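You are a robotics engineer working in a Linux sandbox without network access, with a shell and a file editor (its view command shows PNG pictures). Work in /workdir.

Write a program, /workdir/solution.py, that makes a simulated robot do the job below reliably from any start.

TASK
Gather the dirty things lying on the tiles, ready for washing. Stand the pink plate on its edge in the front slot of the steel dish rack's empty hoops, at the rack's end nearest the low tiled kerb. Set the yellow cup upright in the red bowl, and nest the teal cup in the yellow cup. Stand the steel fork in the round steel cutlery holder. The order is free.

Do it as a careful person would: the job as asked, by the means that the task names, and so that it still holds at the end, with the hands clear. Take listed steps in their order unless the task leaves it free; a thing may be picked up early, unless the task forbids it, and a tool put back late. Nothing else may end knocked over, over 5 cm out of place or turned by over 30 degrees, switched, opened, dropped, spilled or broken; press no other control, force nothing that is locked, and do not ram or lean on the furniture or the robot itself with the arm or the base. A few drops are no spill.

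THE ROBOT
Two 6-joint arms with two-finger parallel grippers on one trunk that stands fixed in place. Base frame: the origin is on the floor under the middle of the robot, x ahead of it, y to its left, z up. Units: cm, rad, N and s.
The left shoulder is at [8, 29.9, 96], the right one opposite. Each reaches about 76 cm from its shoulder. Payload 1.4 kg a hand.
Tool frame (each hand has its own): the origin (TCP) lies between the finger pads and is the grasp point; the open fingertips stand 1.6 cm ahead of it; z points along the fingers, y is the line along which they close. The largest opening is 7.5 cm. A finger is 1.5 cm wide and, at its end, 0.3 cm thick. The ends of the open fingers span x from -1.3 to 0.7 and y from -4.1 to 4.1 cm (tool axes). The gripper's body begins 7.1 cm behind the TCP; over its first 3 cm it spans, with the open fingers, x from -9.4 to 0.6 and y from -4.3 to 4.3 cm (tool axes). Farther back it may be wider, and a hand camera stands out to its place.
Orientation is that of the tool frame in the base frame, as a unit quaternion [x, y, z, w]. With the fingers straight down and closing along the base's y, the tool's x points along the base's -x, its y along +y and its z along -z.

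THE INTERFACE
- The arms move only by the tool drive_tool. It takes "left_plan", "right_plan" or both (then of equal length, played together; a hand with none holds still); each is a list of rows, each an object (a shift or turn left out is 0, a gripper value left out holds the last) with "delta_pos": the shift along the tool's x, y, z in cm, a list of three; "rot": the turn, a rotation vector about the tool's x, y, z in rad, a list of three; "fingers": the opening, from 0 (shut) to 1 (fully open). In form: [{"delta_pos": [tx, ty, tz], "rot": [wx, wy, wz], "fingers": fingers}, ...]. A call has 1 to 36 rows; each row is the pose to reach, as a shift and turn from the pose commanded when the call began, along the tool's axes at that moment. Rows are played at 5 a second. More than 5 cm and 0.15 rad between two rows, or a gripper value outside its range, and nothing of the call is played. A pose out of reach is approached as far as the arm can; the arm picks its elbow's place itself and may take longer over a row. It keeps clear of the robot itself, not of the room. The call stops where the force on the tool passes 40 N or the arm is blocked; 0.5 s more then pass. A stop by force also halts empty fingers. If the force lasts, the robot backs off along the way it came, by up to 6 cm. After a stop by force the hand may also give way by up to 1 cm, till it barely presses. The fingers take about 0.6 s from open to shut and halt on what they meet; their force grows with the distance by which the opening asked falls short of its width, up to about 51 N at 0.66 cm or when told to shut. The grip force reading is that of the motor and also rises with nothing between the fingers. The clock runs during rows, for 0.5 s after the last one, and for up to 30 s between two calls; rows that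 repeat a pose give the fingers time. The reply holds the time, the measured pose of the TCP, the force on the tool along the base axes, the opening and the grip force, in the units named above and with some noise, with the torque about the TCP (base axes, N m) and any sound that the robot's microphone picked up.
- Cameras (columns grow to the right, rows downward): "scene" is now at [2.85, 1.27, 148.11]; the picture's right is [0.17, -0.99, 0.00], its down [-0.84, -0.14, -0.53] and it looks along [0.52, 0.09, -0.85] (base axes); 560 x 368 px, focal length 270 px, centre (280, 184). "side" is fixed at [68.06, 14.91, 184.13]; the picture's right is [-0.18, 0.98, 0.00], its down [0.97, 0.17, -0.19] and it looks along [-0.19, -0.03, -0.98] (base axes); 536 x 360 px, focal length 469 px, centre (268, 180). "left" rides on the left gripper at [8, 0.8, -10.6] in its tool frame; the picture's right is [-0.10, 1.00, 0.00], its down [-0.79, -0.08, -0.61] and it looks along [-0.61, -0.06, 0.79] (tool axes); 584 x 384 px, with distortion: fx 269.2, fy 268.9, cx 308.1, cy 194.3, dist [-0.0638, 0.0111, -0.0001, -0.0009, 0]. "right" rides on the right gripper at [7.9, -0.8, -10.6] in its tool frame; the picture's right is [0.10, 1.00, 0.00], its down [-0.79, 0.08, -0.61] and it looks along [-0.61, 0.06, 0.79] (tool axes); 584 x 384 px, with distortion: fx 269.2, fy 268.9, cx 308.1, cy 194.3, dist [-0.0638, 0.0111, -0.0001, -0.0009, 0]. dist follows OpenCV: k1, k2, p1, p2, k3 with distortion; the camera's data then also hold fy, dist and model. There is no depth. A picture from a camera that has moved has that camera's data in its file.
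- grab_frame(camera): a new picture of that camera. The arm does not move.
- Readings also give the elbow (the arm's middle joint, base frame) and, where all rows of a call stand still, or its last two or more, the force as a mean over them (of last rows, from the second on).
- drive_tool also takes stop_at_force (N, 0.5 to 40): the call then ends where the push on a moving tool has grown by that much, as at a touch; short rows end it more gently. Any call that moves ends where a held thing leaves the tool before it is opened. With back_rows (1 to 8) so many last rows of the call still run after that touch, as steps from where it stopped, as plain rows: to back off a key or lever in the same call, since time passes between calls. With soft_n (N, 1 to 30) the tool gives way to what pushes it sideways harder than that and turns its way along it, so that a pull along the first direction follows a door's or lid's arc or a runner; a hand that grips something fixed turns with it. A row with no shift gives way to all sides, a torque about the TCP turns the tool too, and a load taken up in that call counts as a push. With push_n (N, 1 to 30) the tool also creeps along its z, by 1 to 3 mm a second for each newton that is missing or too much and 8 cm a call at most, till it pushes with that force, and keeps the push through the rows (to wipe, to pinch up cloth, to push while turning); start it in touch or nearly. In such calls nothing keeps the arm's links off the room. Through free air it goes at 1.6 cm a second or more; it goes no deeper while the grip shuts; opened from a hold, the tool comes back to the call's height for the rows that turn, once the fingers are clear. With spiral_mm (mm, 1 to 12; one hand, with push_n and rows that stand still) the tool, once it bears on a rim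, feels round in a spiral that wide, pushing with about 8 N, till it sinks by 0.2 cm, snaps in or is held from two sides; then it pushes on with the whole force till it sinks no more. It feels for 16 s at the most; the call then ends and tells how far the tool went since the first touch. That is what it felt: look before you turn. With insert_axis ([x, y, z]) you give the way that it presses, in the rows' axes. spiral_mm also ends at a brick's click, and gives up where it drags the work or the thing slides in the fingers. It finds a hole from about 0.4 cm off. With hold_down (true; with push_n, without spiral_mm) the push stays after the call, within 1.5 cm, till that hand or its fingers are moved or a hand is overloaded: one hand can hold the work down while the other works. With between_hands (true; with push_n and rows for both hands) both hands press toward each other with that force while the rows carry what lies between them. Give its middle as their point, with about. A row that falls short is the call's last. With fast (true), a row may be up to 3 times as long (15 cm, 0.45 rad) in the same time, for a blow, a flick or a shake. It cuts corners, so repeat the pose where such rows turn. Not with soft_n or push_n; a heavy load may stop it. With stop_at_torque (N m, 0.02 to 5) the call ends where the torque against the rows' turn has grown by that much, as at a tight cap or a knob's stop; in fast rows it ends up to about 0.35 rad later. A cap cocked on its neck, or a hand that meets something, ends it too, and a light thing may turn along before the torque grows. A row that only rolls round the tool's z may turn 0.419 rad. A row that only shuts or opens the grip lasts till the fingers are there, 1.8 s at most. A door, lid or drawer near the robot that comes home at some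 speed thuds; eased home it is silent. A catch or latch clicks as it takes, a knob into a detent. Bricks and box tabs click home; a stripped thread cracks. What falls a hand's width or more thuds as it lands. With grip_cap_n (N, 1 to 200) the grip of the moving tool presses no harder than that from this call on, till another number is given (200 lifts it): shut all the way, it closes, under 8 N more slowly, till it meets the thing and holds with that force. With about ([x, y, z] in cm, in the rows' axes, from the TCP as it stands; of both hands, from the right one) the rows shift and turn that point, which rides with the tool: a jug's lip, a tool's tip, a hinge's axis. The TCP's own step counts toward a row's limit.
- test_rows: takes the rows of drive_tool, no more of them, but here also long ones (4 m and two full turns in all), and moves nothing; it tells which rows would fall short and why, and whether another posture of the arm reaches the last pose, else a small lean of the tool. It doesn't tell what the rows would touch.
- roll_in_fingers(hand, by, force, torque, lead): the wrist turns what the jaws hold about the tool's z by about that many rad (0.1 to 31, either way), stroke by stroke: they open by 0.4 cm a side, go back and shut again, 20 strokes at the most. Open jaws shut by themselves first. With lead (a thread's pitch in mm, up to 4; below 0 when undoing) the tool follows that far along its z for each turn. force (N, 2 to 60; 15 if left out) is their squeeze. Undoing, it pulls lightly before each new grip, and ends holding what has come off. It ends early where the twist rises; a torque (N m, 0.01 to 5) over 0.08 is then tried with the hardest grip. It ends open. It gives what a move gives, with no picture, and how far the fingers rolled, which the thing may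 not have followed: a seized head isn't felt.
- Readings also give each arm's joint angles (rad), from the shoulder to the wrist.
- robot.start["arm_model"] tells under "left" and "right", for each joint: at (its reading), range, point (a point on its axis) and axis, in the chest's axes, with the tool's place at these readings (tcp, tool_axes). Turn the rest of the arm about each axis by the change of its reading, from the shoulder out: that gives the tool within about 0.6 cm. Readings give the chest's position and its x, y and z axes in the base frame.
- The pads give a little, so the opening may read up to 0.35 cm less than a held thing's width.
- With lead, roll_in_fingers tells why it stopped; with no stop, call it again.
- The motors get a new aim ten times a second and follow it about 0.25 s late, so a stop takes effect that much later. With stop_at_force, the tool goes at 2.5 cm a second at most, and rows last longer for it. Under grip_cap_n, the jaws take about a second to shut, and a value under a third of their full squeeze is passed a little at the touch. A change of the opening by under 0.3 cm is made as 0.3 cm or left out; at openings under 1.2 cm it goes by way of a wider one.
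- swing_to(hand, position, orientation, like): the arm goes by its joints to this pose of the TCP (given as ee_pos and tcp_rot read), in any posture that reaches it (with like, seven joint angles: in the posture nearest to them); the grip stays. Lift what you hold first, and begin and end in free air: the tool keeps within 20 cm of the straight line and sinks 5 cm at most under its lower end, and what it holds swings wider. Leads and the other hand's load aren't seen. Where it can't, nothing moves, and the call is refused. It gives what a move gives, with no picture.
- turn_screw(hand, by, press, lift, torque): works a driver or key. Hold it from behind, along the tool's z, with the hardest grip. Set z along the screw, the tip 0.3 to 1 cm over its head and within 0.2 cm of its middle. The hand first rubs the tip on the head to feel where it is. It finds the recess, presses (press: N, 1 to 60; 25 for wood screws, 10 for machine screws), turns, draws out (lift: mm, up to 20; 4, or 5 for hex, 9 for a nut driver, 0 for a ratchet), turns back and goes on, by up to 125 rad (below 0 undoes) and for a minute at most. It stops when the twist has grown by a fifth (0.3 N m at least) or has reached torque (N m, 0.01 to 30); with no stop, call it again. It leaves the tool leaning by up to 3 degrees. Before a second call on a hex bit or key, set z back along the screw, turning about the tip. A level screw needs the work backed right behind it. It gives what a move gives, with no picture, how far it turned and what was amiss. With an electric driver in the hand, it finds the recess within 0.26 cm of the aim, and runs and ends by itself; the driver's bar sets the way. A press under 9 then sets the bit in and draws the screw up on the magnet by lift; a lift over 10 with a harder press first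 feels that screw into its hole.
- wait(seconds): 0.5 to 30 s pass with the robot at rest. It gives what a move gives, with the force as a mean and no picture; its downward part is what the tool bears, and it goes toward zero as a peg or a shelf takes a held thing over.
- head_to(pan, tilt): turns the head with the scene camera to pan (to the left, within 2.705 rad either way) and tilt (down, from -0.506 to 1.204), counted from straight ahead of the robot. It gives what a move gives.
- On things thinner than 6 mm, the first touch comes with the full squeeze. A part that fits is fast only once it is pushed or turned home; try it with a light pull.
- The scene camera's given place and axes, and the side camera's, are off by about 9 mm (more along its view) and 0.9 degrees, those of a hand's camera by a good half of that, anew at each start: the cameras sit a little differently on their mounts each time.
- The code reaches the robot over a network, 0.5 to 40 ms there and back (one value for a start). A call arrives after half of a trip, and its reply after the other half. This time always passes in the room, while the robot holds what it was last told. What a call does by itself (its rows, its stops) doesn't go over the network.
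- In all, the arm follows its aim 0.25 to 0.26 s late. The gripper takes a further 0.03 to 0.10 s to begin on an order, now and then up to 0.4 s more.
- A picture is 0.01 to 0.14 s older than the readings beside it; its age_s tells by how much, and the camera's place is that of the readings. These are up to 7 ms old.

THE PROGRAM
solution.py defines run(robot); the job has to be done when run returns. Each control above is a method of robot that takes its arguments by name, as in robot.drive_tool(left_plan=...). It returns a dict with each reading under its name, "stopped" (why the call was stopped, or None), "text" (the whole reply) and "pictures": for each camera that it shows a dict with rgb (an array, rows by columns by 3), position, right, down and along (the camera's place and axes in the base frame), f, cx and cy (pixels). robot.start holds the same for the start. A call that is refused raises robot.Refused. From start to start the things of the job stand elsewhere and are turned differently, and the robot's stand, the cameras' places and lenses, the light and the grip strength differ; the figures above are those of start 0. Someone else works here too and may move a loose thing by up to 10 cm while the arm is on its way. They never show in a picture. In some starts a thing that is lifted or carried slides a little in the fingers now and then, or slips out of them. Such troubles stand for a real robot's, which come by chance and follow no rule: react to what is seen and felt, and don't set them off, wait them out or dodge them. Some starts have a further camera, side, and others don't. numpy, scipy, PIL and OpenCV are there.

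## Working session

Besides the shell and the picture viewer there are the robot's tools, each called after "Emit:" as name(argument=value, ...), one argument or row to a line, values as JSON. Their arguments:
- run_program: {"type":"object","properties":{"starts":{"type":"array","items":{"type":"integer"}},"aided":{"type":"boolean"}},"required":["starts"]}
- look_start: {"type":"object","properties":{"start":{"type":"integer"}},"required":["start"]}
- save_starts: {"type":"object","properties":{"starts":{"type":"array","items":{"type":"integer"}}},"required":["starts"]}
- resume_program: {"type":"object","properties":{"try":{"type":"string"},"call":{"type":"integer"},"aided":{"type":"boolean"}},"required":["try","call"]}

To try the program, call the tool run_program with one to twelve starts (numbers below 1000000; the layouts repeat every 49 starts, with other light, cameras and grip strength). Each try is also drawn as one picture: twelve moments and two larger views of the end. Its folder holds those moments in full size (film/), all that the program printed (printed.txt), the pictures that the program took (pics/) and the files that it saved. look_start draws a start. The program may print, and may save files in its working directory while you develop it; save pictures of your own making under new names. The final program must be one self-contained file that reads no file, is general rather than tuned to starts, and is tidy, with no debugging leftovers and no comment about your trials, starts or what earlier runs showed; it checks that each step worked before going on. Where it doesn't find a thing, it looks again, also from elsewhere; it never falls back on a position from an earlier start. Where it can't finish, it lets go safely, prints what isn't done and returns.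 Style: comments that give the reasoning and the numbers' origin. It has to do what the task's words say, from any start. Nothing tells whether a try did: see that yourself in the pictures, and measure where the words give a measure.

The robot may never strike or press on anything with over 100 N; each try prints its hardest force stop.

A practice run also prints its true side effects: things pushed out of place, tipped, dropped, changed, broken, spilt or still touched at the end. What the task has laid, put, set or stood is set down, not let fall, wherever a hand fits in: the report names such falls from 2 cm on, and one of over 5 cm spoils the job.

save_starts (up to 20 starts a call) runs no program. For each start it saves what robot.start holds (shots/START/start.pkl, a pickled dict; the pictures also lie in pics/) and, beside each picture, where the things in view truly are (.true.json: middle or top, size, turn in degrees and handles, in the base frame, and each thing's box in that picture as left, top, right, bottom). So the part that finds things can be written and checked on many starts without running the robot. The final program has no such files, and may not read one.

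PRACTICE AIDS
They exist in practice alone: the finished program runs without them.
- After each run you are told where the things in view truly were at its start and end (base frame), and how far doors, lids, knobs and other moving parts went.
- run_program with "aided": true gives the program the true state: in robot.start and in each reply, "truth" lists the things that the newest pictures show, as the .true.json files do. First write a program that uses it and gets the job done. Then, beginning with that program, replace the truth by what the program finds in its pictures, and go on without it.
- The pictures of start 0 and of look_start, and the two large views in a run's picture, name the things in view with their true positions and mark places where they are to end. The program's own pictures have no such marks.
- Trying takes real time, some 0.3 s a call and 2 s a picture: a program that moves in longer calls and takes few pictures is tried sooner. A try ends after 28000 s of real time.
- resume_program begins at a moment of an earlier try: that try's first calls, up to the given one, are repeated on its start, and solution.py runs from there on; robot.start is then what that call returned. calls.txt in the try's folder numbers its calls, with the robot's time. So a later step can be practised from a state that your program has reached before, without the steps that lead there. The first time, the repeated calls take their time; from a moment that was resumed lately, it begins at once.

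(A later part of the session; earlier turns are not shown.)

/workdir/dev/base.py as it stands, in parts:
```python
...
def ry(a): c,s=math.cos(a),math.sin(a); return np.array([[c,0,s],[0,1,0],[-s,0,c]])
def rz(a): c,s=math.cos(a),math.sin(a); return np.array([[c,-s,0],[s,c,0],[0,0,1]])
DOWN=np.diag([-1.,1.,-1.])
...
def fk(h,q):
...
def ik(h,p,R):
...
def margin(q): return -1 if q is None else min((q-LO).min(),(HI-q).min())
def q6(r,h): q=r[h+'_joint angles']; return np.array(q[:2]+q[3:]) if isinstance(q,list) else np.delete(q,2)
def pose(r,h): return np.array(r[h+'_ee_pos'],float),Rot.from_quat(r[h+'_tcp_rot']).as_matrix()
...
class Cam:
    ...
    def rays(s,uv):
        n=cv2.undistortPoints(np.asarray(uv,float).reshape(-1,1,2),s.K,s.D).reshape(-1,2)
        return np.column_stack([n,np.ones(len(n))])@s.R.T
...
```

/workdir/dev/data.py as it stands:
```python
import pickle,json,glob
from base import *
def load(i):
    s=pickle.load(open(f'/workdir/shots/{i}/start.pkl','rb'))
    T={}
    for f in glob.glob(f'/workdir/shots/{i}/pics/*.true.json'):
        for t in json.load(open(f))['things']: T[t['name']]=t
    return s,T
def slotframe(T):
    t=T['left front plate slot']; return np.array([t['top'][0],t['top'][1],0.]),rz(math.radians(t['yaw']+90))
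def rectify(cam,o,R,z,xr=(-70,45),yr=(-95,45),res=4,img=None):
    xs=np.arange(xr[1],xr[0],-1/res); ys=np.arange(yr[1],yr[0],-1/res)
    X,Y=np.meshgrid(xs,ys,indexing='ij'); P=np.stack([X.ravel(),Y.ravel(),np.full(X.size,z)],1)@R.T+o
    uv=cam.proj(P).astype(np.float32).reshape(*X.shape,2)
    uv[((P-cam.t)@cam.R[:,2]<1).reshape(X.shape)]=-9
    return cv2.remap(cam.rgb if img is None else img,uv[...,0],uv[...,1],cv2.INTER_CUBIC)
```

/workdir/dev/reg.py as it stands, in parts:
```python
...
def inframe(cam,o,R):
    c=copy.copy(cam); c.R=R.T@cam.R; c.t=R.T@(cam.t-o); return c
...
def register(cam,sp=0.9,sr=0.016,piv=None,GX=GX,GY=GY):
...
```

View /workdir/a.png

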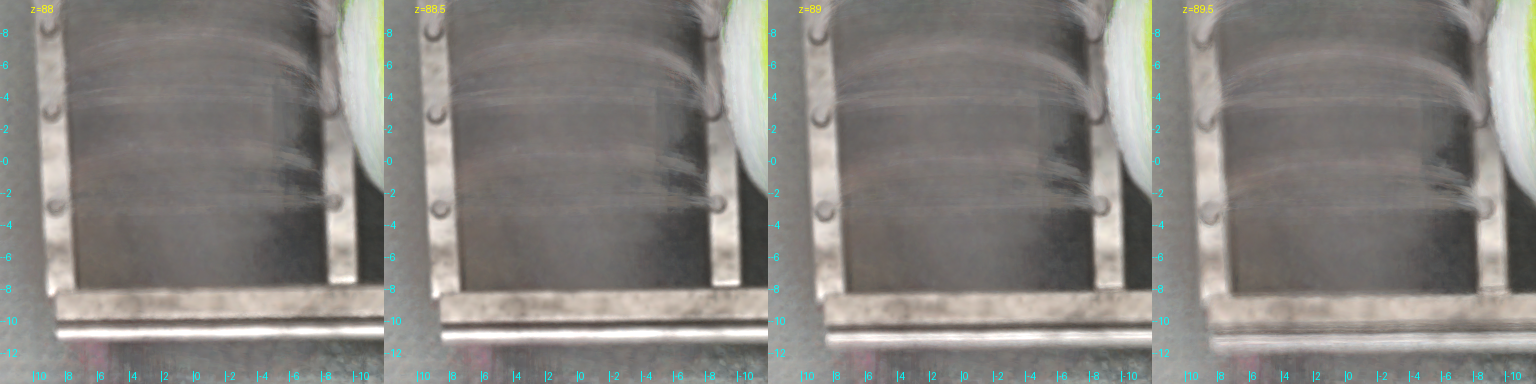

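```bash
cd /workdir; sed -i 's/^GX=.*/GX=[-43.3,-23.3]; GY=[4.65,-15.35,-35.35,-55.35]/' dev/reg.py
cat > dev/mv.py <<'E'
from base import *
import pickle
def pitch(a,yaw=0,roll=0): return rz(math.radians(yaw))@ry(-math.radians(a))@DOWN@rz(math.radians(roll))
class M:
    def __init__(s,robot): s.robot=robot; s.r=robot.start; s.log=[]
    def rows(s,h,poses,f=None,**kw):
        for k in range(0,len(poses),36):
            p0,R0=pose(s.r,h)
            rows=[dict(delta_pos=list(R0.T@(p-p0)),rot=list(Rot.from_matrix(R0.T@R).as_rotvec())) for p,R in poses[k:k+36]]
            if f is not None:
                for i,x in enumerate(rows): x['fingers']=float(f if np.isscalar(f) else f[k+i])
            s.r=s.robot.drive_tool(**{h+'_plan':rows},**kw)
            if s.r['stopped']: break
    def rep(s,h,p,R):
        p0,R0=pose(s.r,h)
        print(h,'err',(p0-p).round(2),np.degrees(Rot.from_matrix(R0@R.T).as_rotvec()).round(1),s.r['stopped'],s.r[h+'_force'],'gap',s.r[h+'_finger_gap'],s.r[h+'_grasp_force'],s.r['t'],round(margin(ik(h,p,R)),2),[l for l in s.r['text'].split('\n') if 'reach' in l or 'sound' in l or 'heard' in l])
    def go(s,h,p,R,f=None,its=1,step=3,**kw):
        p=np.array(p,float)
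        for it in range(its):
            p0,R0=pose(s.r,h); w=Rot.from_matrix(R0.T@R).as_rotvec()
            n=max(1,int(np.ceil(max(np.linalg.norm(p-p0)/step,np.linalg.norm(w)/0.04/step))))
            s.rows(h,[(p0+(p-p0)*t,R0@Rot.from_rotvec(w*t).as_matrix()) for t in np.arange(1,n+1)/n],f,**kw); s.rep(h,p,R)
    def goj(s,h,p,R,f=None):
        p=np.array(p,float); q0=q6(s.r,h); q1=ik(h,p,R); n=2
        while True:
            P=[fk(h,q0+(q1-q0)*t)[:2] for t in np.arange(0,n+1)/n]
            if max(max(np.linalg.norm(a[0]-b[0])/3.5,Rot.from_matrix(a[1].T@b[1]).magnitude()/0.13) for a,b in zip(P,P[1:]))<1: break
            n+=1
        s.rows(h,P[1:],f); s.rep(h,p,R)
    def grip(s,h,f,n=4,**kw):
        s.r=s.robot.drive_tool(**{h+'_plan':[dict(fingers=f)]*n},**kw); print('grip',s.r[h+'_finger_gap'],s.r[h+'_grasp_force'],s.r[h+'_force'],s.r['stopped'])
    def shot(s,*cs):
        for c in cs: x=s.robot.grab_frame(camera=c); s.log.append((c,x,s.r))
        return x
    def save(s): pickle.dump(s.log,open('log.pkl','wb'))
def truth(r): return {t['name']:t for t in r['truth']}
E
cat > solution.py <<'E'
import sys
sys.path.insert(0,'/workdir/dev')
from mv import *
def run(robot):
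    m=M(robot)
    for h,y in (('left',1),('right',-1)):
        for p,a,yaw,roll in (((30,20,98),0,0,0),((30,20,92),0,0,40),((30,20,92),0,0,-40),((36,14,98),10,-30,0),((40,18,97),0,-20,90),((40,18,97),0,-20,-90),((45,22,104),25,0,0),((32,5,96),0,-40,0),((32,22,96),20,-80,-50)):
            p=np.array(p,float)*[1,y,1]; R=pitch(a,yaw*y,roll*y)
            if margin(ik(h,p,R))<0.05: print('skip',p); continue
            m.goj(h,p,R); m.shot(h)
        m.goj(h,np.array([25,45*y,103.]),pitch(10,30*y))
        m.grip(h,0); m.shot(h); m.grip(h,0.4); m.shot(h)
    m.shot('scene')
    m.save()
E
```

```text
(no output)
```

Emit:
run_program(
  starts=[7,27,36,39],
)

```text
start 7: the program ran to its end; ended at 57 s after 47 calls; force stops 0; side effects: none; picture: runs/005_start7/film.png
truly, at the start (base frame, cm): pink plate middle [51.5, 11.7, 76.7], turned 3.0 degrees; left front plate slot top [77.9, 2.8, 84.5], turned -92.0 degrees; yellow cup middle [52.9, -9.5, 79.0], turned -92.0 degrees; dirty bowl top [27.0, 10.1, 76.0], turned 162.0 degrees; teal cup middle [42.3, -8.9, 79.0], turned 110.0 degrees; dirty cup top [52.9, -9.5, 75.6], turned -92.0 degrees; fork middle [23.3, -18.7, 76.1], turned 66.0 degrees; spoon holder top [46.5, -21.2, 75.4], turned -92.0 degrees; steel spoon holder middle [46.5, -21.2, 80.8], turned -92.0 degrees; red bowl middle [27.0, 10.1, 78.2], turned 162.0 degrees; blue scouring sponge middle [60.9, -27.7, 75.9]
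truly, at the end (base frame, cm): pink plate middle [51.5, 11.7, 76.7], turned 3.0 degrees; left front plate slot top [77.9, 2.8, 84.5], turned -92.0 degrees; yellow cup middle [52.9, -9.5, 79.0], turned -92.0 degrees; dirty bowl top [27.0, 10.1, 76.0], turned 162.0 degrees; teal cup middle [42.3, -8.9, 79.0], turned 110.0 degrees; dirty cup top [52.9, -9.5, 75.6], turned -92.0 degrees; fork middle [23.3, -18.7, 76.1], turned 66.0 degrees; spoon holder top [46.5, -21.2, 75.4], turned -92.0 degrees; blue tap lever middle [29.9, -69.1, 120.2], turned to 0.0 degrees (shut 0.0, open 90.0); big wash pot middle [39.7, -58.6, 81.3], turned -105.0 degrees; steel wok turner middle [48.7, -55.1, 85.1], turned -160.0 degrees; steel spoon holder middle [46.5, -21.2, 80.8], turned -92.0 degrees; red bowl middle [27.0, 10.1, 78.2], turned 162.0 degrees
truly, parts that move: blue tap lever turns from 0 (shut) to 90 (open) degrees: 0 at the start, 0 to 0 on the way, 0 at the end
left err [ 0.02 -0.07  0.26] [-0.3 -0.5 -0.3] None [0.9, 0.5, 3.0] gap 7.5 0.1 1.4 0.21 []
left err [0.09 0.19 0.12] [-0.2 -0.2  1. ] None [0.3, 0.8, 1.9] gap 7.5 0.0 3.1 0.45 []
left err [-0.09 -0.16 -0.57] [ 0.6  0.8 -1.1] None [5.7, -3.1, 1.8] gap 7.5 0.1 5.8 0.46 []
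left err [-0.11  0.22  0.23] [ 0.  -0.3  0.9] None [-3.8, 2.8, -2.2] gap 7.5 0.1 8.4 0.34 []
left err [ 0.07 -0.19 -0.03] [-0.3 -0.  -0.6] None [-6.4, 2.4, -3.7] gap 7.5 0.1 11.1 0.2 []
left err [-0.13 -0.07 -0.06] [ 0.2  0.5 -0.5] None [-4.2, 1.0, -1.6] gap 7.5 0.3 16.7 0.2 []
left err [-0.16  0.03 -0.54] [-0.1  1.   0.6] None [0.9, -0.5, -1.1] gap 7.5 0.0 19.4 0.38 []
left err [0.46 0.36 0.44] [-0.  -1.7  0.4] None [-0.5, -0.2, 0.1] gap 7.5 0.1 21.3 0.16 []
left err [ 0.04 -0.06 -0.19] [ 0.5  0.6 -0.1] None [5.9, -1.5, 1.7] gap 7.5 0.1 23.1 0.42 []
left err [ 0.13 -0.06 -0.29] [-0.9  0.3 -0.6] None [-2.1, -2.2, -4.3] gap 7.5 0.1 25.4 0.17 []
grip 0.0 43.2 [-0.4, -0.3, -1.5] None
grip 2.99 0.0 [1.0, 1.0, -0.6] None
right err [0.02 0.   0.38] [ 0.5 -0.6  0. ] None [-0.4, 0.0, 1.3] gap 7.5 0.0 29.6 0.21 []
right err [ 0.03 -0.11 -0.08] [-0.2  0.2 -0.5] None [3.0, 1.0, 1.1] gap 7.5 0.0 31.3 0.45 []
right err [-0.02  0.23 -0.3 ] [-0.4  0.9  0.8] None [4.3, 1.0, 1.1] gap 7.5 0.0 34.1 0.46 []
right err [-0.16 -0.42  0.07] [ 0.3 -0.6 -0.8] None [-7.3, -4.2, -4.5] gap 7.5 0.1 36.6 0.34 []
right err [-0.04  0.37  0.13] [ 0.1 -0.1  0.4] None [-6.2, -4.7, -2.2] gap 7.5 0.1 39.4 0.2 []
right err [ 0.01 -0.04 -0.08] [-0.2  0.1  0.8] None [-2.1, -0.6, -0.4] gap 7.5 0.1 45.0 0.2 []
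right err [-0.28 -0.08 -0.77] [-0.   1.8 -0.9] None [-0.4, 0.7, -2.5] gap 7.5 0.0 47.7 0.38 []
right err [ 0.61 -0.28  0.57] [ 0.3 -2.5 -0.1] None [-4.9, -4.5, -2.0] gap 7.5 0.1 49.7 0.16 []
right err [ 0.12  0.12 -0.28] [-0.7  1.2 -0.1] None [6.4, 1.2, 2.0] gap 7.5 0.1 51.4 0.42 []
right err [-0.04 -0.01 -0.35] [ 0.9 -0.1  1. ] None [-2.2, 1.3, -3.9] gap 7.5 0.1 53.7 0.17 []
grip 0.0 43.2 [-1.1, 0.4, -2.1] None
grip 2.99 0.0 [-0.5, -0.3, -2.5] None

start 27: the program ran to its end; ended at 58 s after 47 calls; force stops 0; side effects: none; picture: runs/005_start27/film.png
truly, at the start (base frame, cm): pink plate middle [50.8, 9.1, 76.7], turned 95.0 degrees; left front plate slot top [79.3, 7.0, 84.5], turned -84.0 degrees; yellow cup middle [56.2, -8.7, 79.0], turned -84.0 degrees; dirty bowl top [26.9, 13.7, 76.0], turned 82.0 degrees; teal cup middle [45.3, -8.2, 79.0], turned 1.0 degrees; dirty cup top [56.2, -8.7, 75.6], turned -84.0 degrees; fork middle [30.8, -22.9, 76.1], turned 96.0 degrees; spoon holder top [51.5, -21.2, 75.4], turned -84.0 degrees; red bowl middle [26.9, 13.7, 78.2], turned 82.0 degrees; steel spoon holder middle [51.5, -21.2, 80.8], turned -84.0 degrees
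truly, at the end (base frame, cm): pink plate middle [50.8, 9.1, 76.7], turned 95.0 degrees; left front plate slot top [79.3, 7.0, 84.5], turned -84.0 degrees; yellow cup middle [56.2, -8.7, 79.0], turned -84.0 degrees; dirty bowl top [26.9, 13.7, 76.0], turned 82.0 degrees; teal cup middle [45.3, -8.2, 79.0], turned 1.0 degrees; dirty cup top [56.2, -8.7, 75.6], turned -84.0 degrees; fork middle [30.8, -22.9, 76.1], turned 96.0 degrees; spoon holder top [51.5, -21.2, 75.4], turned -84.0 degrees; blue tap lever middle [41.7, -71.0, 120.2], turned to 0.0 degrees (shut 0.0, open 90.0); big wash pot middle [50.0, -59.2, 81.3], turned -97.0 degrees; steel wok turner middle [58.5, -54.5, 85.1], turned -152.0 degrees; red bowl middle [26.9, 13.7, 78.2], turned 82.0 degrees; steel spoon holder middle [51.5, -21.2, 80.8], turned -84.0 degrees
truly, parts that move: blue tap lever turns from 0 (shut) to 90 (open) degrees: 0 at the start, 0 to 0 on the way, 0 at the end
left err [0.03 0.12 0.45] [-0.2 -0.3 -0.2] None [0.2, -0.1, 1.5] gap 7.5 0.2 1.4 0.21 []
left err [ 0.05 -0.07 -0.19] [ 0.  -0.3  0.8] None [-0.2, 1.1, 2.5] gap 7.5 0.1 3.1 0.45 []
left err [ 0.05 -0.12 -0.45] [ 0.3  0.5 -1. ] None [5.0, -1.9, 0.9] gap 7.5 0.0 5.8 0.46 []
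left err [-0.08  0.44  0.3 ] [-0.1 -0.2  1. ] None [-7.7, 4.9, -4.1] gap 7.5 0.1 8.4 0.34 []
left err [-0.12 -0.48 -0.02] [-0.1  0.1 -0.6] None [-0.5, -1.1, -0.2] gap 7.5 0.0 11.1 0.2 []
left err [ 0.    0.04 -0.19] [ 0.1  0.3 -0.6] None [-1.0, -0.2, 0.3] gap 7.5 0.2 16.8 0.2 []
left err [-0.13 -0.02 -0.53] [-0.2  1.2  0.5] None [-5.0, 1.4, -4.3] gap 7.5 0.1 19.5 0.38 []
left err [0.43 0.26 0.4 ] [ 0.2 -1.7  0.4] None [0.8, -0.4, 0.8] gap 7.5 0.0 21.5 0.16 []
left err [ 0.25  0.03 -0.19] [ 0.7  0.5 -0.3] None [4.0, -1.3, 0.8] gap 7.5 0.0 23.2 0.42 []
left err [-0.18 -0.15 -0.6 ] [-1.1  0.3 -0.3] None [2.1, 0.2, -0.9] gap 7.5 0.0 25.8 0.17 []
grip 0.0 42.3 [-0.4, -0.4, -2.4] None
grip 3.0 0.1 [0.2, -0.8, -1.9] None
right err [0.06 0.11 0.39] [ 0.2 -0.2 -0.1] None [1.4, 2.1, 2.2] gap 7.5 0.1 30.7 0.21 []
right err [ 0.11 -0.18  0.  ] [-0.2 -0.1 -0.7] None [-0.7, 0.4, 2.5] gap 7.5 0.0 32.4 0.45 []
right err [-0.11  0.15 -0.42] [-0.3  0.6  1.5] None [6.2, 1.4, 1.1] gap 7.5 0.0 35.1 0.46 []
right err [-0.06 -0.42  0.25] [ 0.3 -0.6 -1.1] None [-3.3, -2.4, -1.9] gap 7.5 0.1 37.6 0.34 []
right err [-0.08  0.36 -0.1 ] [-0.1  0.1  0.2] None [-7.8, -2.7, -3.2] gap 7.5 0.1 40.4 0.2 []
right err [-0.05  0.    0.  ] [0.  0.3 1.1] None [-7.5, -1.5, -3.6] gap 7.5 0.0 45.9 0.2 []
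right err [-0.02 -0.13 -0.6 ] [ 0.1  1.1 -0.8] None [-4.8, -1.0, -4.4] gap 7.5 0.0 48.6 0.38 []
right err [ 0.08 -0.12  0.48] [ 0.  -1.4 -0.4] None [0.2, 0.0, -0.4] gap 7.5 0.0 50.5 0.16 []
right err [ 0.31 -0.07 -0.25] [-0.6  0.7  0.2] None [5.0, 1.2, 1.5] gap 7.5 0.1 52.2 0.42 []
right err [ 0.07  0.08 -0.58] [ 0.6 -0.2  0.9] None [1.4, -0.9, -0.8] gap 7.5 0.1 54.5 0.17 []
grip 0.0 41.2 [0.1, 0.5, -1.0] None
grip 3.0 0.1 [1.2, -0.2, -1.5] None

start 36: the program ran to its end; ended at 59 s after 47 calls; force stops 0; side effects: none; picture: runs/005_start36/film.png
truly, at the start (base frame, cm): pink plate middle [49.2, 11.8, 76.7], turned 7.0 degrees; left front plate slot top [74.7, 6.3, 84.5], turned -91.0 degrees; yellow cup middle [49.9, -6.5, 79.0], turned -91.0 degrees; dirty bowl top [26.2, 16.8, 76.0], turned -100.0 degrees; teal cup middle [36.3, -7.3, 79.0], turned -57.0 degrees; dirty cup top [49.9, -6.5, 75.6], turned -91.0 degrees; fork middle [26.5, -26.5, 76.1], turned -12.0 degrees; spoon holder top [44.6, -23.6, 75.4], turned 178.0 degrees; red bowl middle [26.2, 16.8, 78.2], turned -100.0 degrees; steel spoon holder middle [44.6, -23.6, 80.8], turned 178.0 degrees
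truly, at the end (base frame, cm): pink plate middle [49.2, 11.8, 76.7], turned 7.0 degrees; left front plate slot top [74.7, 6.3, 84.5], turned -91.0 degrees; yellow cup middle [49.9, -6.5, 79.0], turned -91.0 degrees; dirty bowl top [26.2, 16.8, 76.0], turned -100.0 degrees; teal cup middle [36.3, -7.3, 79.0], turned -57.0 degrees; dirty cup top [49.9, -6.5, 75.6], turned -91.0 degrees; fork middle [26.5, -26.5, 76.1], turned -12.0 degrees; big wash pot middle [37.6, -55.8, 81.3], turned -104.0 degrees; steel wok turner middle [46.5, -52.2, 85.1], turned -159.0 degrees; steel spoon holder middle [44.6, -23.6, 80.8], turned 178.0 degrees; red bowl middle [26.2, 16.8, 78.2], turned -100.0 degrees; white soap tub middle [36.8, -85.2, 107.6], turned 17.0 degrees
left err [-0.03 -0.07  0.36] [-0.7 -0.5 -0.2] None [1.2, 0.8, 1.0] gap 7.5 0.1 1.4 0.21 []
left err [ 0.02  0.09 -0.19] [0.5 0.1 0.8] None [3.8, -0.9, 1.0] gap 7.5 0.2 3.3 0.45 []
left err [-0.02  0.03 -0.22] [ 0.5  0.8 -1.1] None [0.4, -0.3, -0.1] gap 7.5 0.0 6.1 0.46 []
left err [-0.24  0.29  0.2 ] [-0.5 -0.6  0.9] None [-4.1, 3.0, -2.5] gap 7.5 0.1 8.7 0.34 []
left err [ 0.08 -0.43 -0.05] [-0.   0.3 -0.4] None [0.8, 0.0, -0.1] gap 7.5 0.0 11.5 0.2 []
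left err [ 0.11  0.11 -0.01] [ 0.4 -0.2 -0.8] None [-0.1, -0.9, -0.6] gap 7.5 0.0 17.1 0.2 []
left err [-0.22  0.19 -0.91] [-0.1  2.   0.9] None [0.9, -0.7, -1.2] gap 7.5 0.0 19.7 0.38 []
left err [0.33 0.09 1.06] [-0.1 -2.3  0.3] None [-6.6, 5.6, -4.1] gap 7.5 0.0 21.7 0.16 []
left err [ 0.3  -0.09 -0.57] [ 0.8  1.1 -0.3] None [5.7, -1.5, 2.6] gap 7.5 0.1 23.5 0.42 []
left err [ 0.16 -0.02 -0.73] [-1.  -0.5 -0.9] None [1.1, -0.1, -2.8] gap 7.5 0.1 25.9 0.17 []
grip 0.0 34.7 [0.1, -0.7, -1.3] None
grip 2.99 0.1 [1.6, 0.1, 0.2] None
right err [0.2  0.13 0.37] [-0.1 -0.6  0. ] None [-2.2, 0.3, -0.1] gap 7.5 0.1 30.6 0.21 []
right err [-0.08 -0.19 -0.16] [-0.   0.4 -0.5] None [-3.4, -0.4, 0.6] gap 7.5 0.0 32.4 0.45 []
right err [-0.23  0.11 -0.29] [0.  0.5 1.1] None [-0.1, 0.5, -1.0] gap 7.5 0.1 35.4 0.46 []
right err [ 0.03 -0.35  0.22] [ 0.2 -0.7 -1.4] None [-4.3, -3.0, -3.2] gap 7.5 0.1 38.0 0.34 []
right err [-0.18  0.34 -0.05] [0.  0.3 0.2] None [-6.2, -2.9, -2.5] gap 7.5 0.0 41.0 0.2 []
right err [ 0.09  0.09 -0.15] [-0.1  0.1  1.2] None [-3.0, 1.2, -0.6] gap 7.5 0.0 46.6 0.2 []
right err [-0.18 -0.11 -0.65] [-0.1  1.7 -0.8] None [-2.9, 0.1, -3.5] gap 7.5 0.0 49.2 0.38 []
right err [ 0.69 -0.06  0.48] [ 0.1 -2.  -0.5] None [1.2, 1.5, 0.4] gap 7.5 0.0 51.2 0.16 []
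right err [ 0.26 -0.09  0.02] [-0.8  0.8  0.7] None [4.6, 0.9, 0.8] gap 7.5 0.0 53.0 0.42 []
right err [-0.05  0.07 -0.7 ] [1.1 0.1 0.6] None [0.1, 2.0, -1.6] gap 7.5 0.0 55.4 0.17 []
grip 0.0 38.8 [1.6, -0.4, 0.0] None
grip 2.99 0.2 [0.8, -0.8, -0.1] None

start 39: the program ran to its end; ended at 58 s after 47 calls; force stops 0; side effects: none; picture: runs/005_start39/film.png
truly, at the start (base frame, cm): pink plate middle [50.8, 6.3, 76.7], turned -97.0 degrees; left front plate slot top [76.1, -1.2, 84.5], turned -97.0 degrees; yellow cup middle [46.8, -13.5, 79.0], turned -99.0 degrees; dirty bowl top [28.6, 16.3, 76.0], turned 145.0 degrees; teal cup middle [36.1, -8.4, 79.0], turned -107.0 degrees; dirty cup top [46.8, -13.5, 75.6], turned -99.0 degrees; fork middle [20.5, -18.4, 76.1], turned 79.0 degrees; spoon holder top [42.3, -26.3, 75.4], turned -8.0 degrees; red bowl middle [28.6, 16.3, 78.2], turned 145.0 degrees; steel spoon holder middle [42.3, -26.3, 80.8], turned -8.0 degrees
truly, at the end (base frame, cm): pink plate middle [50.8, 6.3, 76.7], turned -97.0 degrees; left front plate slot top [76.1, -1.2, 84.5], turned -97.0 degrees; yellow cup middle [46.8, -13.5, 79.0], turned -99.0 degrees; dirty bowl top [28.6, 16.3, 76.0], turned 145.0 degrees; teal cup middle [36.1, -8.4, 79.0], turned -107.0 degrees; dirty cup top [46.8, -13.5, 75.6], turned -99.0 degrees; fork middle [20.5, -18.4, 76.1], turned 79.0 degrees; steel wok turner middle [42.3, -56.6, 85.1], turned -164.0 degrees; big wash pot middle [33.0, -59.3, 81.3], turned -110.0 degrees; steel spoon holder middle [42.3, -26.3, 80.8], turned -8.0 degrees; red bowl middle [28.6, 16.3, 78.2], turned 145.0 degrees; white soap tub middle [29.3, -88.5, 107.6], turned 11.0 degrees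; blue scouring sponge middle [56.6, -30.2, 75.9]
left err [0.   0.04 0.47] [-0.5 -0.2 -0.1] None [0.1, 0.1, 0.3] gap 7.51 0.0 1.4 0.21 []
left err [ 0.13  0.   -0.13] [-0.2  0.2  0.8] None [0.8, 0.3, 2.3] gap 7.51 0.1 3.1 0.45 []
left err [-0.11 -0.15 -0.39] [ 0.6  0.5 -1.3] None [2.9, -1.6, 0.0] gap 7.51 0.0 5.8 0.46 []
left err [-0.05  0.34  0.17] [-0.1 -0.7  1.4] None [-4.6, 2.9, -4.0] gap 7.51 0.1 8.3 0.34 []
left err [-0.08 -0.31  0.03] [ 0.1  0.2 -0.7] None [-4.6, 0.6, -2.1] gap 7.51 0.0 11.3 0.2 []
left err [0.03 0.06 0.02] [-0.1  0.2 -0.6] None [4.2, -2.6, 2.3] gap 7.51 0.0 16.9 0.2 []
left err [ 0.14  0.09 -0.44] [0.2 0.8 0.9] None [8.0, -1.5, 3.3] gap 7.51 0.1 19.8 0.38 []
left err [-0.06  0.13  0.05] [-0.  -1.1  0.2] None [-3.4, 3.0, -1.7] gap 7.51 0.1 21.8 0.16 []
left err [ 0.29 -0.1  -0.04] [ 0.3  1.  -0.5] None [6.3, -1.9, 1.7] gap 7.51 0.1 23.6 0.42 []
left err [ 0.2   0.08 -0.31] [-0.8 -0.7 -0.4] None [0.8, 0.3, -1.0] gap 7.51 0.1 25.9 0.17 []
grip 0.0 37.4 [0.7, -0.8, -2.4] None
grip 3.0 0.1 [0.8, 0.5, -0.8] None
right err [-0.06  0.13  0.21] [ 0.1 -0.3 -0.2] None [3.5, 0.7, 2.6] gap 7.51 0.0 30.4 0.21 []
right err [ 0.2  -0.24  0.1 ] [ 0.   0.  -0.4] None [0.8, -0.2, 2.1] gap 7.51 0.1 32.2 0.45 []
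right err [-0.07  0.15 -0.43] [-0.3  0.6  1.2] None [1.2, 1.3, 0.4] gap 7.51 0.0 34.9 0.46 []
right err [-0.2  -0.25  0.26] [ 0.3 -0.5 -1. ] None [-6.0, -4.6, -3.9] gap 7.51 0.0 37.5 0.34 []
right err [0.01 0.31 0.  ] [-0.  -0.3  0.4] None [-2.0, -0.2, -0.5] gap 7.51 0.1 40.2 0.2 []
right err [ 0.    0.02 -0.11] [-0.1  0.2  0.9] None [2.6, 0.5, 0.6] gap 7.51 0.0 45.8 0.2 []
right err [-0.04 -0.11 -0.79] [ 0.1  1.7 -0.8] None [-3.6, -0.5, -3.8] gap 7.51 0.1 48.5 0.38 []
right err [ 0.28 -0.23  0.59] [ 0.2 -2.  -0.4] None [1.4, 0.7, 1.4] gap 7.51 0.2 50.4 0.16 []
right err [ 0.18  0.25 -0.12] [-0.8  0.9 -0. ] None [4.7, 1.0, 0.7] gap 7.51 0.1 52.2 0.42 []
right err [ 0.26 -0.17 -0.51] [ 0.9 -0.2  0.8] None [-0.8, 1.1, -2.5] gap 7.51 0.0 54.5 0.17 []
grip 0.0 40.5 [-0.6, 2.2, -1.6] None
grip 3.0 0.0 [1.9, -0.1, 1.1] None
```

```bash
cd /workdir; cat > t.py <<'E'
import sys; sys.path.insert(0,'dev')
from reg import *
np.set_printoptions(suppress=True,linewidth=200)
for i in (7,27,36,39):
    log=pickle.load(open(f'runs/005_start{i}/log.pkl','rb'))
    s,T=load(i); o,R=slotframe(T)
    for c,x,r in log:
        if c=='scene' or r[c+'_finger_gap']<5: continue
        cam=inframe(Cam(x['pictures'][c]),o,R); p,Rt=pose(r,c); p=R.T@(p-o); Rt=R.T@Rt
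        cc,d,m,e=register(cam,sp=1.0,sr=0.05,piv=p)
        g=np.abs(e)<0.15
        print(i,c[0],g.sum(),len(e),len({(a,b) for a,b in m[g][:,2:4]}),e[g].std().round(3),'base',(R@d[:3]).round(2),np.degrees(R@d[3:]).round(1),' tool',(Rt.T@d[:3]).round(2),np.degrees(Rt.T@d[3:]).round(1))
E
time python3 t.py 2>&1
```

```text
numpy/_core/_methods.py:222: RuntimeWarning: Degrees of freedom <= 0 for slice
  ret = _var(a, axis=axis, dtype=dtype, out=out, ddof=ddof,
numpy/_core/_methods.py:180: RuntimeWarning: invalid value encountered in divide
  arrmean = um.true_divide(arrmean, div, out=arrmean,
numpy/_core/_methods.py:214: RuntimeWarning: invalid value encountered in scalar divide
  ret = ret.dtype.type(ret / rcount)
7 l 26 26 6 0.017 base [-0.17 -0.5  -0.61] [-0.4 -1.6 -1.5]  tool [ 0.17 -0.5   0.62] [ 0.4 -1.6  1.5]
7 l 20 20 5 0.02 base [-0.27 -0.4  -0.56] [-0.5 -1.4 -1.4]  tool [-0.04 -0.48  0.56] [-0.5 -1.4  1.4]
7 l 0 0 0 nan base [0. 0. 0.] [0. 0. 0.]  tool [0. 0. 0.] [0. 0. 0.]
7 l 46 46 5 0.011 base [-0.14 -0.6  -0.6 ] [-0.2 -1.6 -1.4]  tool [-0.06 -0.59  0.62] [-0.4 -1.5  1.4]
7 l 49 49 5 0.016 base [-0.34 -0.58 -0.6 ] [-0.5 -1.1 -1.6]  tool [-0.66 -0.12  0.6 ] [-1.2 -0.1  1.6]
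7 l 0 0 0 nan base [0. 0. 0.] [0. 0. 0.]  tool [0. 0. 0.] [0. 0. 0.]
7 l 10 10 4 0.014 base [ 0.16 -0.48 -0.34] [ 0.2 -1.1 -1.9]  tool [-0.01 -0.48  0.37] [ 0.6 -1.1  1.8]
7 l 51 51 6 0.015 base [-0.25 -0.69 -0.94] [-0.5 -1.3 -1.5]  tool [-0.23 -0.71  0.93] [-0.4 -1.3  1.4]
7 l 49 49 5 0.021 base [-0.22 -0.75 -0.61] [-0.2 -2.2 -1.5]  tool [-0.03 -0.57  0.81] [-0.5 -1.5  2.2]
7 r 62 62 6 0.029 base [-0.03  0.12  0.19] [ 1.5 -0.4  0.3]  tool [ 0.02  0.12 -0.19] [-1.5 -0.4 -0.3]
7 r 41 41 4 0.014 base [-0.07  0.06  0.09] [ 1.4 -0.1 -0. ]  tool [ 0.01  0.09 -0.09] [-1. -1. -0.]
7 r 47 49 5 0.016 base [ 0.05 -0.04  0.17] [ 1.6 -0.8  0.5]  tool [-0.06 -0.   -0.17] [-1.8  0.4 -0.5]
7 r 42 42 5 0.02 base [-0.08 -0.05  0.22] [ 1.3 -0.1  0.3]  tool [ 0.05 -0.01 -0.24] [-1.1 -0.7 -0.1]
7 r 42 42 5 0.024 base [-0.33  0.08  0.13] [ 1.2 -0.1  0.1]  tool [-0.19  0.28 -0.13] [ 0.5 -1.  -0.1]
7 r 44 45 5 0.04 base [ 0.   -0.16  0.31] [ 1.5 -1.   0.5]  tool [-0.15 -0.06 -0.31] [-1.5  1.1 -0.5]
7 r 33 33 5 0.033 base [0.   0.02 0.34] [ 1.4 -0.2  0.8]  tool [-0.13  0.02 -0.31] [-1.6 -0.1 -0.2]
7 r 18 18 4 0.008 base [-0.14  0.22  0.13] [0.9 0.5 0.1]  tool [-0.04  0.25 -0.13] [-1.  -0.2 -0.1]
7 r 48 48 5 0.022 base [0.02 0.05 0.32] [ 1.1 -0.5  0.5]  tool [-0.1   0.11 -0.29] [-0.8 -0.8 -0.6]
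27 l 4 10 3 0.019 base [ 1.6  -1.03  0.33] [ 2.3 -3.8 -1.8]  tool [-1.6  -1.03 -0.31] [-2.3 -3.8  1.9]
27 l 0 0 0 nan base [0. 0. 0.] [0. 0. 0.]  tool [0. 0. 0.] [0. 0. 0.]
27 l 6 6 2 0.015 base [ 0.73 -0.96  0.58] [-4.  -2.3  2.1]  tool [ 0.04 -1.19 -0.59] [ 4.6  0.7 -2.1]
27 l 17 20 2 0.006 base [ 0.14  0.13 -0.16] [ 0.9 -0.2  4. ]  tool [-0.03  0.19  0.17] [-1.6  0.3 -3.8]
27 l 44 45 5 0.016 base [-0.92 -0.62  0.13] [-4.1 -3.2  3. ]  tool [-0.91 -0.64 -0.13] [-4.5 -2.8 -3. ]
27 l 0 0 0 nan base [ 0.95 -0.73  0.  ] [-2.6 -2.6  1.4]  tool [ 0.35 -1.14 -0.01] [ 3.3  1.5 -1.4]
27 l 0 0 0 nan base [0. 0. 0.] [0. 0. 0.]  tool [0. 0. 0.] [0. 0. 0.]
27 l 16 16 3 0.033 base [-0.57 -1.48 -0.4 ] [-5.2 -0.2  2.9]  tool [-0.5  -1.51  0.37] [ 3.8 -3.4 -3.1]
27 l 37 37 4 0.018 base [-0.51 -0.77  0.45] [-3.2 -3.9  2.5]  tool [-0.02 -1.01 -0.2 ] [ 0.4 -5.5 -1.3]
27 r 64 66 6 0.023 base [ 0.07 -0.82 -0.05] [-0.8  0.8  3.4]  tool [-0.07 -0.82  0.05] [ 0.8  0.8 -3.4]
27 r 49 49 4 0.014 base [ 0.58 -0.79 -0.07] [-0.6  0.3  3.1]  tool [ 0.05 -0.98  0.07] [ 0.3  0.6 -3.1]
27 r 51 51 5 0.018 base [-0.37 -0.66 -0.1 ] [-0.5  1.3  3.6]  tool [-0.12 -0.74  0.11] [ 1.2  0.7 -3.6]
27 r 50 51 5 0.023 base [ 0.48 -0.91 -0.08] [-1.4  0.2  2.9]  tool [ 0.03 -1.03  0.07] [ 0.6  0.9 -3. ]
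27 r 37 37 3 0.025 base [ 0.62  0.21 -0.33] [0.5 0.  3.3]  tool [ 0.02 -0.66  0.33] [ 0.2 -0.5 -3.3]
27 r 47 47 5 0.023 base [-0.71 -0.33 -0.03] [-0.1  1.5  3.6]  tool [-0.06 -0.78  0.03] [ 1.4  0.5 -3.5]
27 r 35 35 5 0.02 base [ 0.04 -0.73 -0.26] [-1.7  1.3  2.8]  tool [ 0.05 -0.73  0.26] [ 0.5  1.3 -3.3]
27 r 32 32 5 0.014 base [ 0.63 -0.84 -0.03] [-1.2  0.2  3.1]  tool [ 0.05 -1.05  0.05] [ 0.7  0.9 -3.2]
27 r 55 55 5 0.016 base [ 0.44 -0.59 -0.29] [-1.  -0.4  3. ]  tool [-0.05 -0.79  0.1 ] [ 0.4  1.  -3. ]
36 l 29 29 5 0.029 base [0.47 0.7  0.18] [1.8 3.5 0.3]  tool [-0.47  0.7  -0.18] [-1.8  3.5 -0.4]
36 l 12 12 3 0.03 base [ 0.23  0.73 -0.1 ] [1.7 3.  0.5]  tool [0.29 0.71 0.11] [ 0.5  3.4 -0.5]
36 l 0 0 0 nan base [-0.1   0.51 -0.45] [2.1 1.8 0.4]  tool [-0.25  0.45  0.45] [-2.7  0.1 -0.4]
36 l 40 40 5 0.022 base [ 0.45  0.81 -0.06] [2.7 3.5 0.5]  tool [0.01 0.93 0.06] [-0.7  4.4 -0.3]
36 l 24 27 4 0.043 base [-0.77  0.65 -0.56] [1.9 2.8 1.1]  tool [ 0.34 -0.95  0.57] [ 3.3  0.8 -1.1]
36 l 0 0 0 nan base [0. 0. 0.] [0. 0. 0.]  tool [0. 0. 0.] [0. 0. 0.]
36 l 3 6 2 0.044 base [-0.49 -0.17 -0.  ] [-1.1  1.7 -3.1]  tool [ 0.46 -0.16 -0.19] [2.2 1.7 2.4]
36 l 50 51 6 0.022 base [0.84 0.95 0.  ] [3.8 2.2 0.2]  tool [-0.04  1.27  0.03] [-1.5  4.2 -0. ]
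36 l 33 34 4 0.021 base [ 0.2   0.13 -0.04] [1.2 4.3 0.2]  tool [-0.1   0.22 -0.  ] [ 1.   4.  -1.5]
36 r 55 57 6 0.021 base [ 0.52 -0.3  -0.07] [-1.5  2.   1.4]  tool [-0.52 -0.3   0.07] [ 1.5  2.  -1.4]
36 r 38 38 5 0.026 base [ 0.48 -0.31 -0.  ] [-1.4  2.1  1. ]  tool [-0.17 -0.54 -0.  ] [-0.2  2.5 -1. ]
36 r 45 45 5 0.018 base [ 0.6  -0.54 -0.18] [-1.4  2.   1.5]  tool [-0.81 -0.04  0.17] [ 2.4  0.6 -1.5]
36 r 39 41 5 0.023 base [ 0.44 -0.41 -0.2 ] [-1.9  2.1  1. ]  tool [-0.14 -0.57  0.24] [ 0.5  2.7 -1.1]
36 r 41 44 5 0.02 base [-0.28 -0.21 -0.15] [-1.6  2.8  1.4]  tool [0.1  0.34 0.15] [-3.2  0.5 -1.4]
36 r 40 40 5 0.017 base [ 0.4  -0.63 -0.2 ] [-1.6  2.3  1.6]  tool [-0.73  0.15  0.2 ] [ 2.7 -0.7 -1.6]
36 r 22 22 5 0.017 base [ 0.35  0.07 -0.43] [-1.3  2.5  1.3]  tool [-0.15  0.08  0.53] [ 0.7  2.5 -1.7]
36 r 34 34 5 0.029 base [ 0.62 -0.62 -0.19] [-2.5  1.4  1.1]  tool [-0.08 -0.87  0.21] [ 1.   2.6 -1.2]
36 r 55 55 5 0.022 base [ 0.28  0.16 -0.07] [-0.7  2.4  1.2]  tool [-0.31 -0.03  0.13] [-0.8  2.6 -0.4]
39 l 27 27 4 0.029 base [-0.4   0.5  -0.14] [ 1.7  0.1 -2. ]  tool [0.4  0.5  0.13] [-1.7  0.1  2. ]
39 l 34 34 6 0.024 base [ 0.29  0.58 -0.2 ] [ 1.8  0.1 -2.1]  tool [0.15 0.63 0.2 ] [-1.3  1.2  2.1]
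39 l 5 5 2 0.034 base [-0.36  0.17 -0.19] [ 1.3  0.8 -2.2]  tool [0.18 0.36 0.2 ] [-1.5 -0.2  2.2]
39 l 42 43 4 0.017 base [ 0.87  1.26 -2.77] [-1.6  1.1 -2.5]  tool [0.36 1.51 2.75] [2.4 0.2 2.1]
39 l 34 35 5 0.021 base [ 0.36  0.14 -0.13] [ 2.  -0.2 -2.2]  tool [0.26 0.29 0.13] [0.5 2.  2.2]
39 l 0 0 0 nan base [0. 0. 0.] [0. 0. 0.]  tool [0. 0. 0.] [0. 0. 0.]
39 l 0 0 0 nan base [0. 0. 0.] [0. 0. 0.]  tool [0. 0. 0.] [0. 0. 0.]
39 l 52 53 6 0.014 base [ 0.1   0.62 -0.26] [ 2.1 -0.7 -2.1]  tool [0.32 0.54 0.26] [-2.   0.8  2.1]
39 l 47 47 5 0.023 base [-0.25  0.42 -0.39] [ 2.   0.1 -2. ]  tool [0.49 0.32 0.22] [-1.3  1.6  2. ]
39 r 66 66 6 0.013 base [ 0.13  0.66 -0.01] [ 0.5 -4.5 -5.6]  tool [-0.13  0.66  0.01] [-0.5 -4.5  5.6]
39 r 46 46 5 0.02 base [-0.08  0.8  -0.01] [ 1.  -4.6 -5.9]  tool [-0.45  0.66  0.01] [ 2.2 -4.2  5.9]
39 r 47 47 5 0.023 base [0.39 0.23 0.05] [ 0.1 -4.5 -5.4]  tool [-0.16  0.42 -0.06] [-2.9 -3.4  5.5]
39 r 20 22 5 0.021 base [-0.04  0.78  0.49] [ 2.2 -3.5 -5.9]  tool [-0.42  0.7  -0.42] [ 0.9 -4.1  5.8]
39 r 44 45 5 0.019 base [-0.8   0.71  0.26] [ 1.5 -4.2 -5.6]  tool [-0.95  0.5  -0.26] [4.4 0.1 5.6]
39 r 50 50 5 0.018 base [ 0.21 -0.08  0.21] [-0.  -4.2 -5.4]  tool [-0.15  0.17 -0.21] [-3.9 -1.5  5.4]
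39 r 13 13 4 0.02 base [0.05 0.45 0.8 ] [ 2.5 -4.2 -5.2]  tool [-0.36  0.45 -0.72] [-0.3 -4.2  5.8]
39 r 27 28 4 0.029 base [-0.29  0.93  0.11] [ 2.5 -3.5 -5.6]  tool [-0.37  0.9  -0.11] [ 0.5 -4.2  5.6]
39 r 47 47 5 0.013 base [-0.06  0.46  0.28] [ 0.1 -2.8 -5.5]  tool [-0.22  0.48 -0.12] [ 2.3 -3.8  4.3]
real	0m3.183s
user	0m2.432s
sys	0m0.320s
```

```bash
cd /workdir; cat > t.py <<'E'
import sys; sys.path.insert(0,'dev')
from reg import *
from PIL import Image
rows=[]
for i in (7,):
    log=pickle.load(open(f'runs/005_start{i}/log.pkl','rb'))
    for h in ('left','right'):
        a=np.array([x['pictures'][c]['rgb'] for c,x,r in log if c==h and r[c+'_finger_gap']>7])
        b=[x['pictures'][c]['rgb'] for c,x,r in log if c==h and r[c+'_finger_gap']<7]
        m=np.median(a,0)
        g=lambda m:(255*(np.clip(m/200,0,1))**0.6).astype(np.uint8)
        rows.append(np.hstack([g(m)[140:,100:520],g(b[0])[140:,200:420],g(b[1])[140:,180:440]]))
Image.fromarray(np.vstack(rows)).resize((900*2,488*2),Image.LANCZOS).save('a.png')
E
time python3 t.py 2>&1
```

```text
real	0m1.941s
user	0m1.830s
sys	0m0.059s
```

View /workdir/a.png

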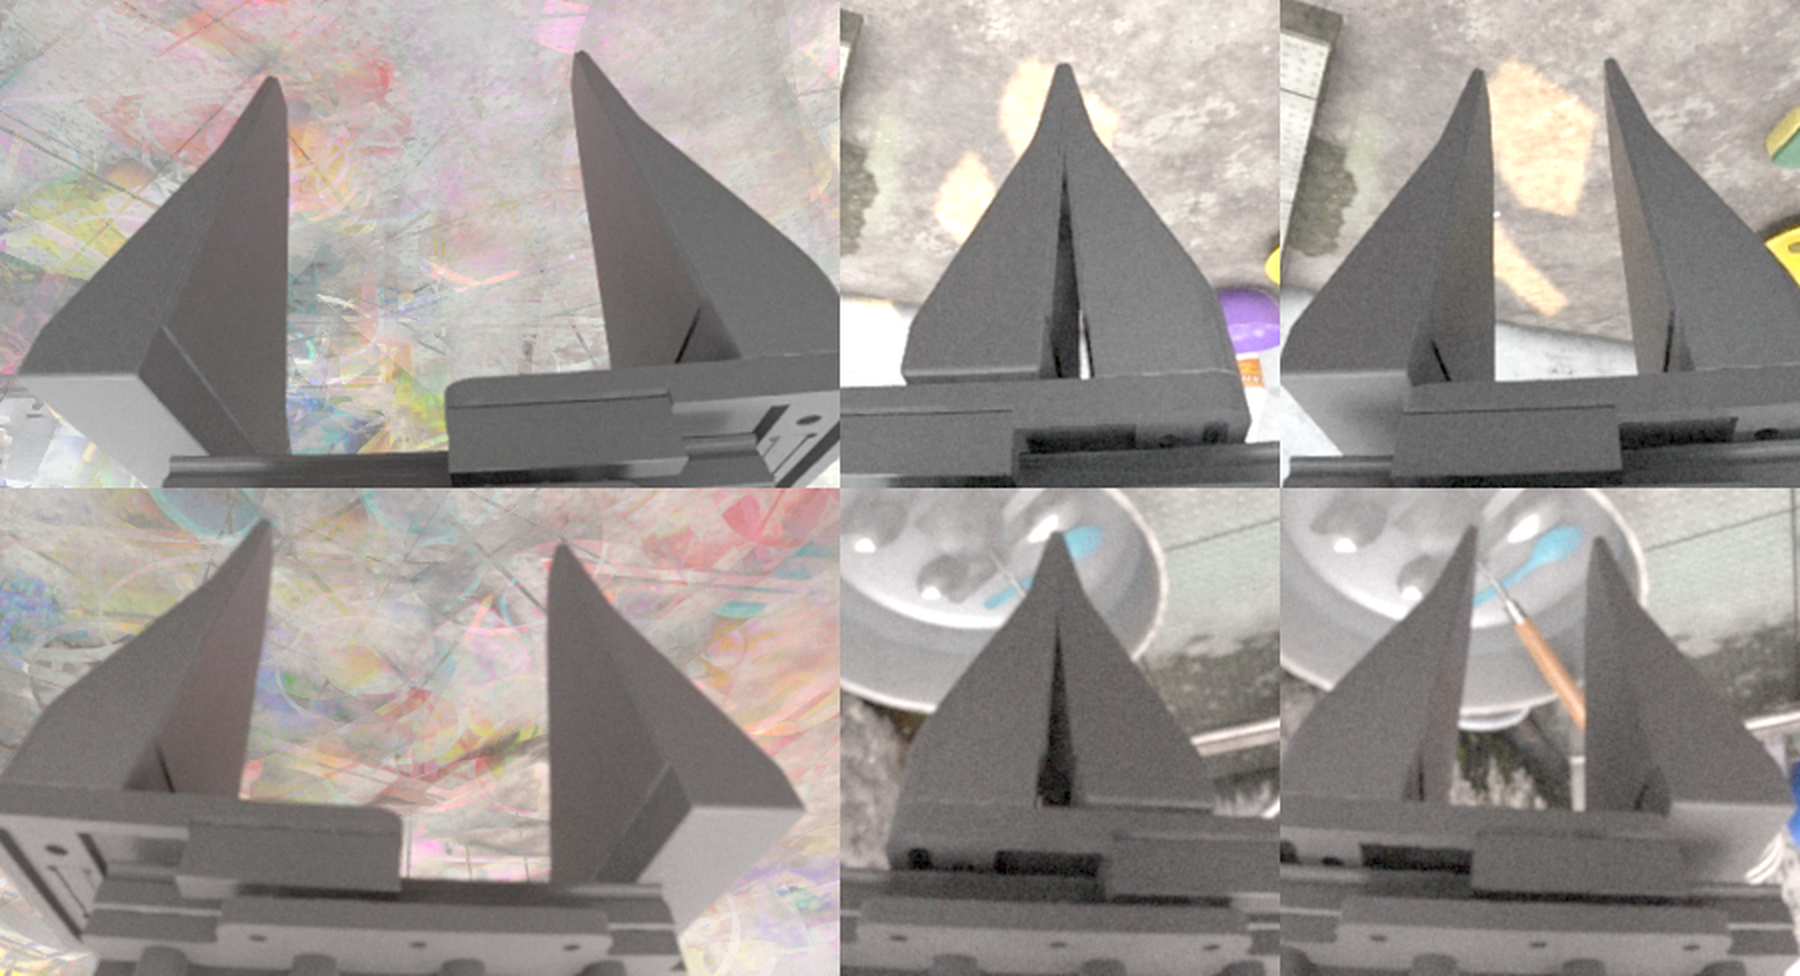

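```bash
cd /workdir; cat > t.py <<'E'
import sys; sys.path.insert(0,'dev')
from reg import *
from PIL import Image
np.set_printoptions(suppress=True,linewidth=200)
def toolcam(pic,r,h):
    p,R=pose(r,h); return inframe(Cam(pic),p,R)
log=pickle.load(open(f'runs/005_start7/log.pkl','rb'))
c,x,r=log[0]; cam=toolcam(x['pictures'][c],r,c)
def onplane(uv,ax,v):
    d=cam.rays(np.array(uv)/2+[100,140]); return cam.t+d*((v-cam.t[ax])/d[:,ax])[:,None]
print(onplane([(268,77),(215,155),(130,240),(42,328),(22,375),(140,373),(165,327),(276,77)],0,0.6).round(2))
print(onplane([(586,52),(642,120),(720,180),(800,248),(577,52)],0,0.6).round(2))
print(onplane([(276,77),(287,107),(288,250),(289,450)],1,-3.75).round(2))
print(onplane([(577,52),(572,85),(590,220),(611,368)],1,3.75).round(2))
E
time python3 t.py 2>&1
```

```text
[[ 0.6  -3.71  0.56]
 [ 0.6  -4.25 -2.32]
 [ 0.6  -5.23 -4.53]
 [ 0.6  -6.02 -6.29]
 [ 0.6  -5.91 -7.07]
 [ 0.6  -4.   -7.07]
 [ 0.6  -3.88 -6.33]
 [ 0.6  -3.5   0.53]]
[[ 0.6   4.3   0.52]
 [ 0.6   4.78 -2.21]
 [ 0.6   5.6  -4.03]
 [ 0.6   6.2  -5.61]
 [ 0.6   4.08  0.55]]
[[ 0.16 -3.75  1.19]
 [-0.96 -3.75  1.33]
 [-3.42 -3.75 -1.77]
 [-6.32 -3.75 -5.69]]
[[ 1.34  3.75 -0.58]
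 [ 0.33  3.75 -0.44]
 [-1.6   3.75 -2.92]
 [-3.29  3.75 -5.46]]
real	0m0.693s
user	0m0.664s
sys	0m0.070s
```

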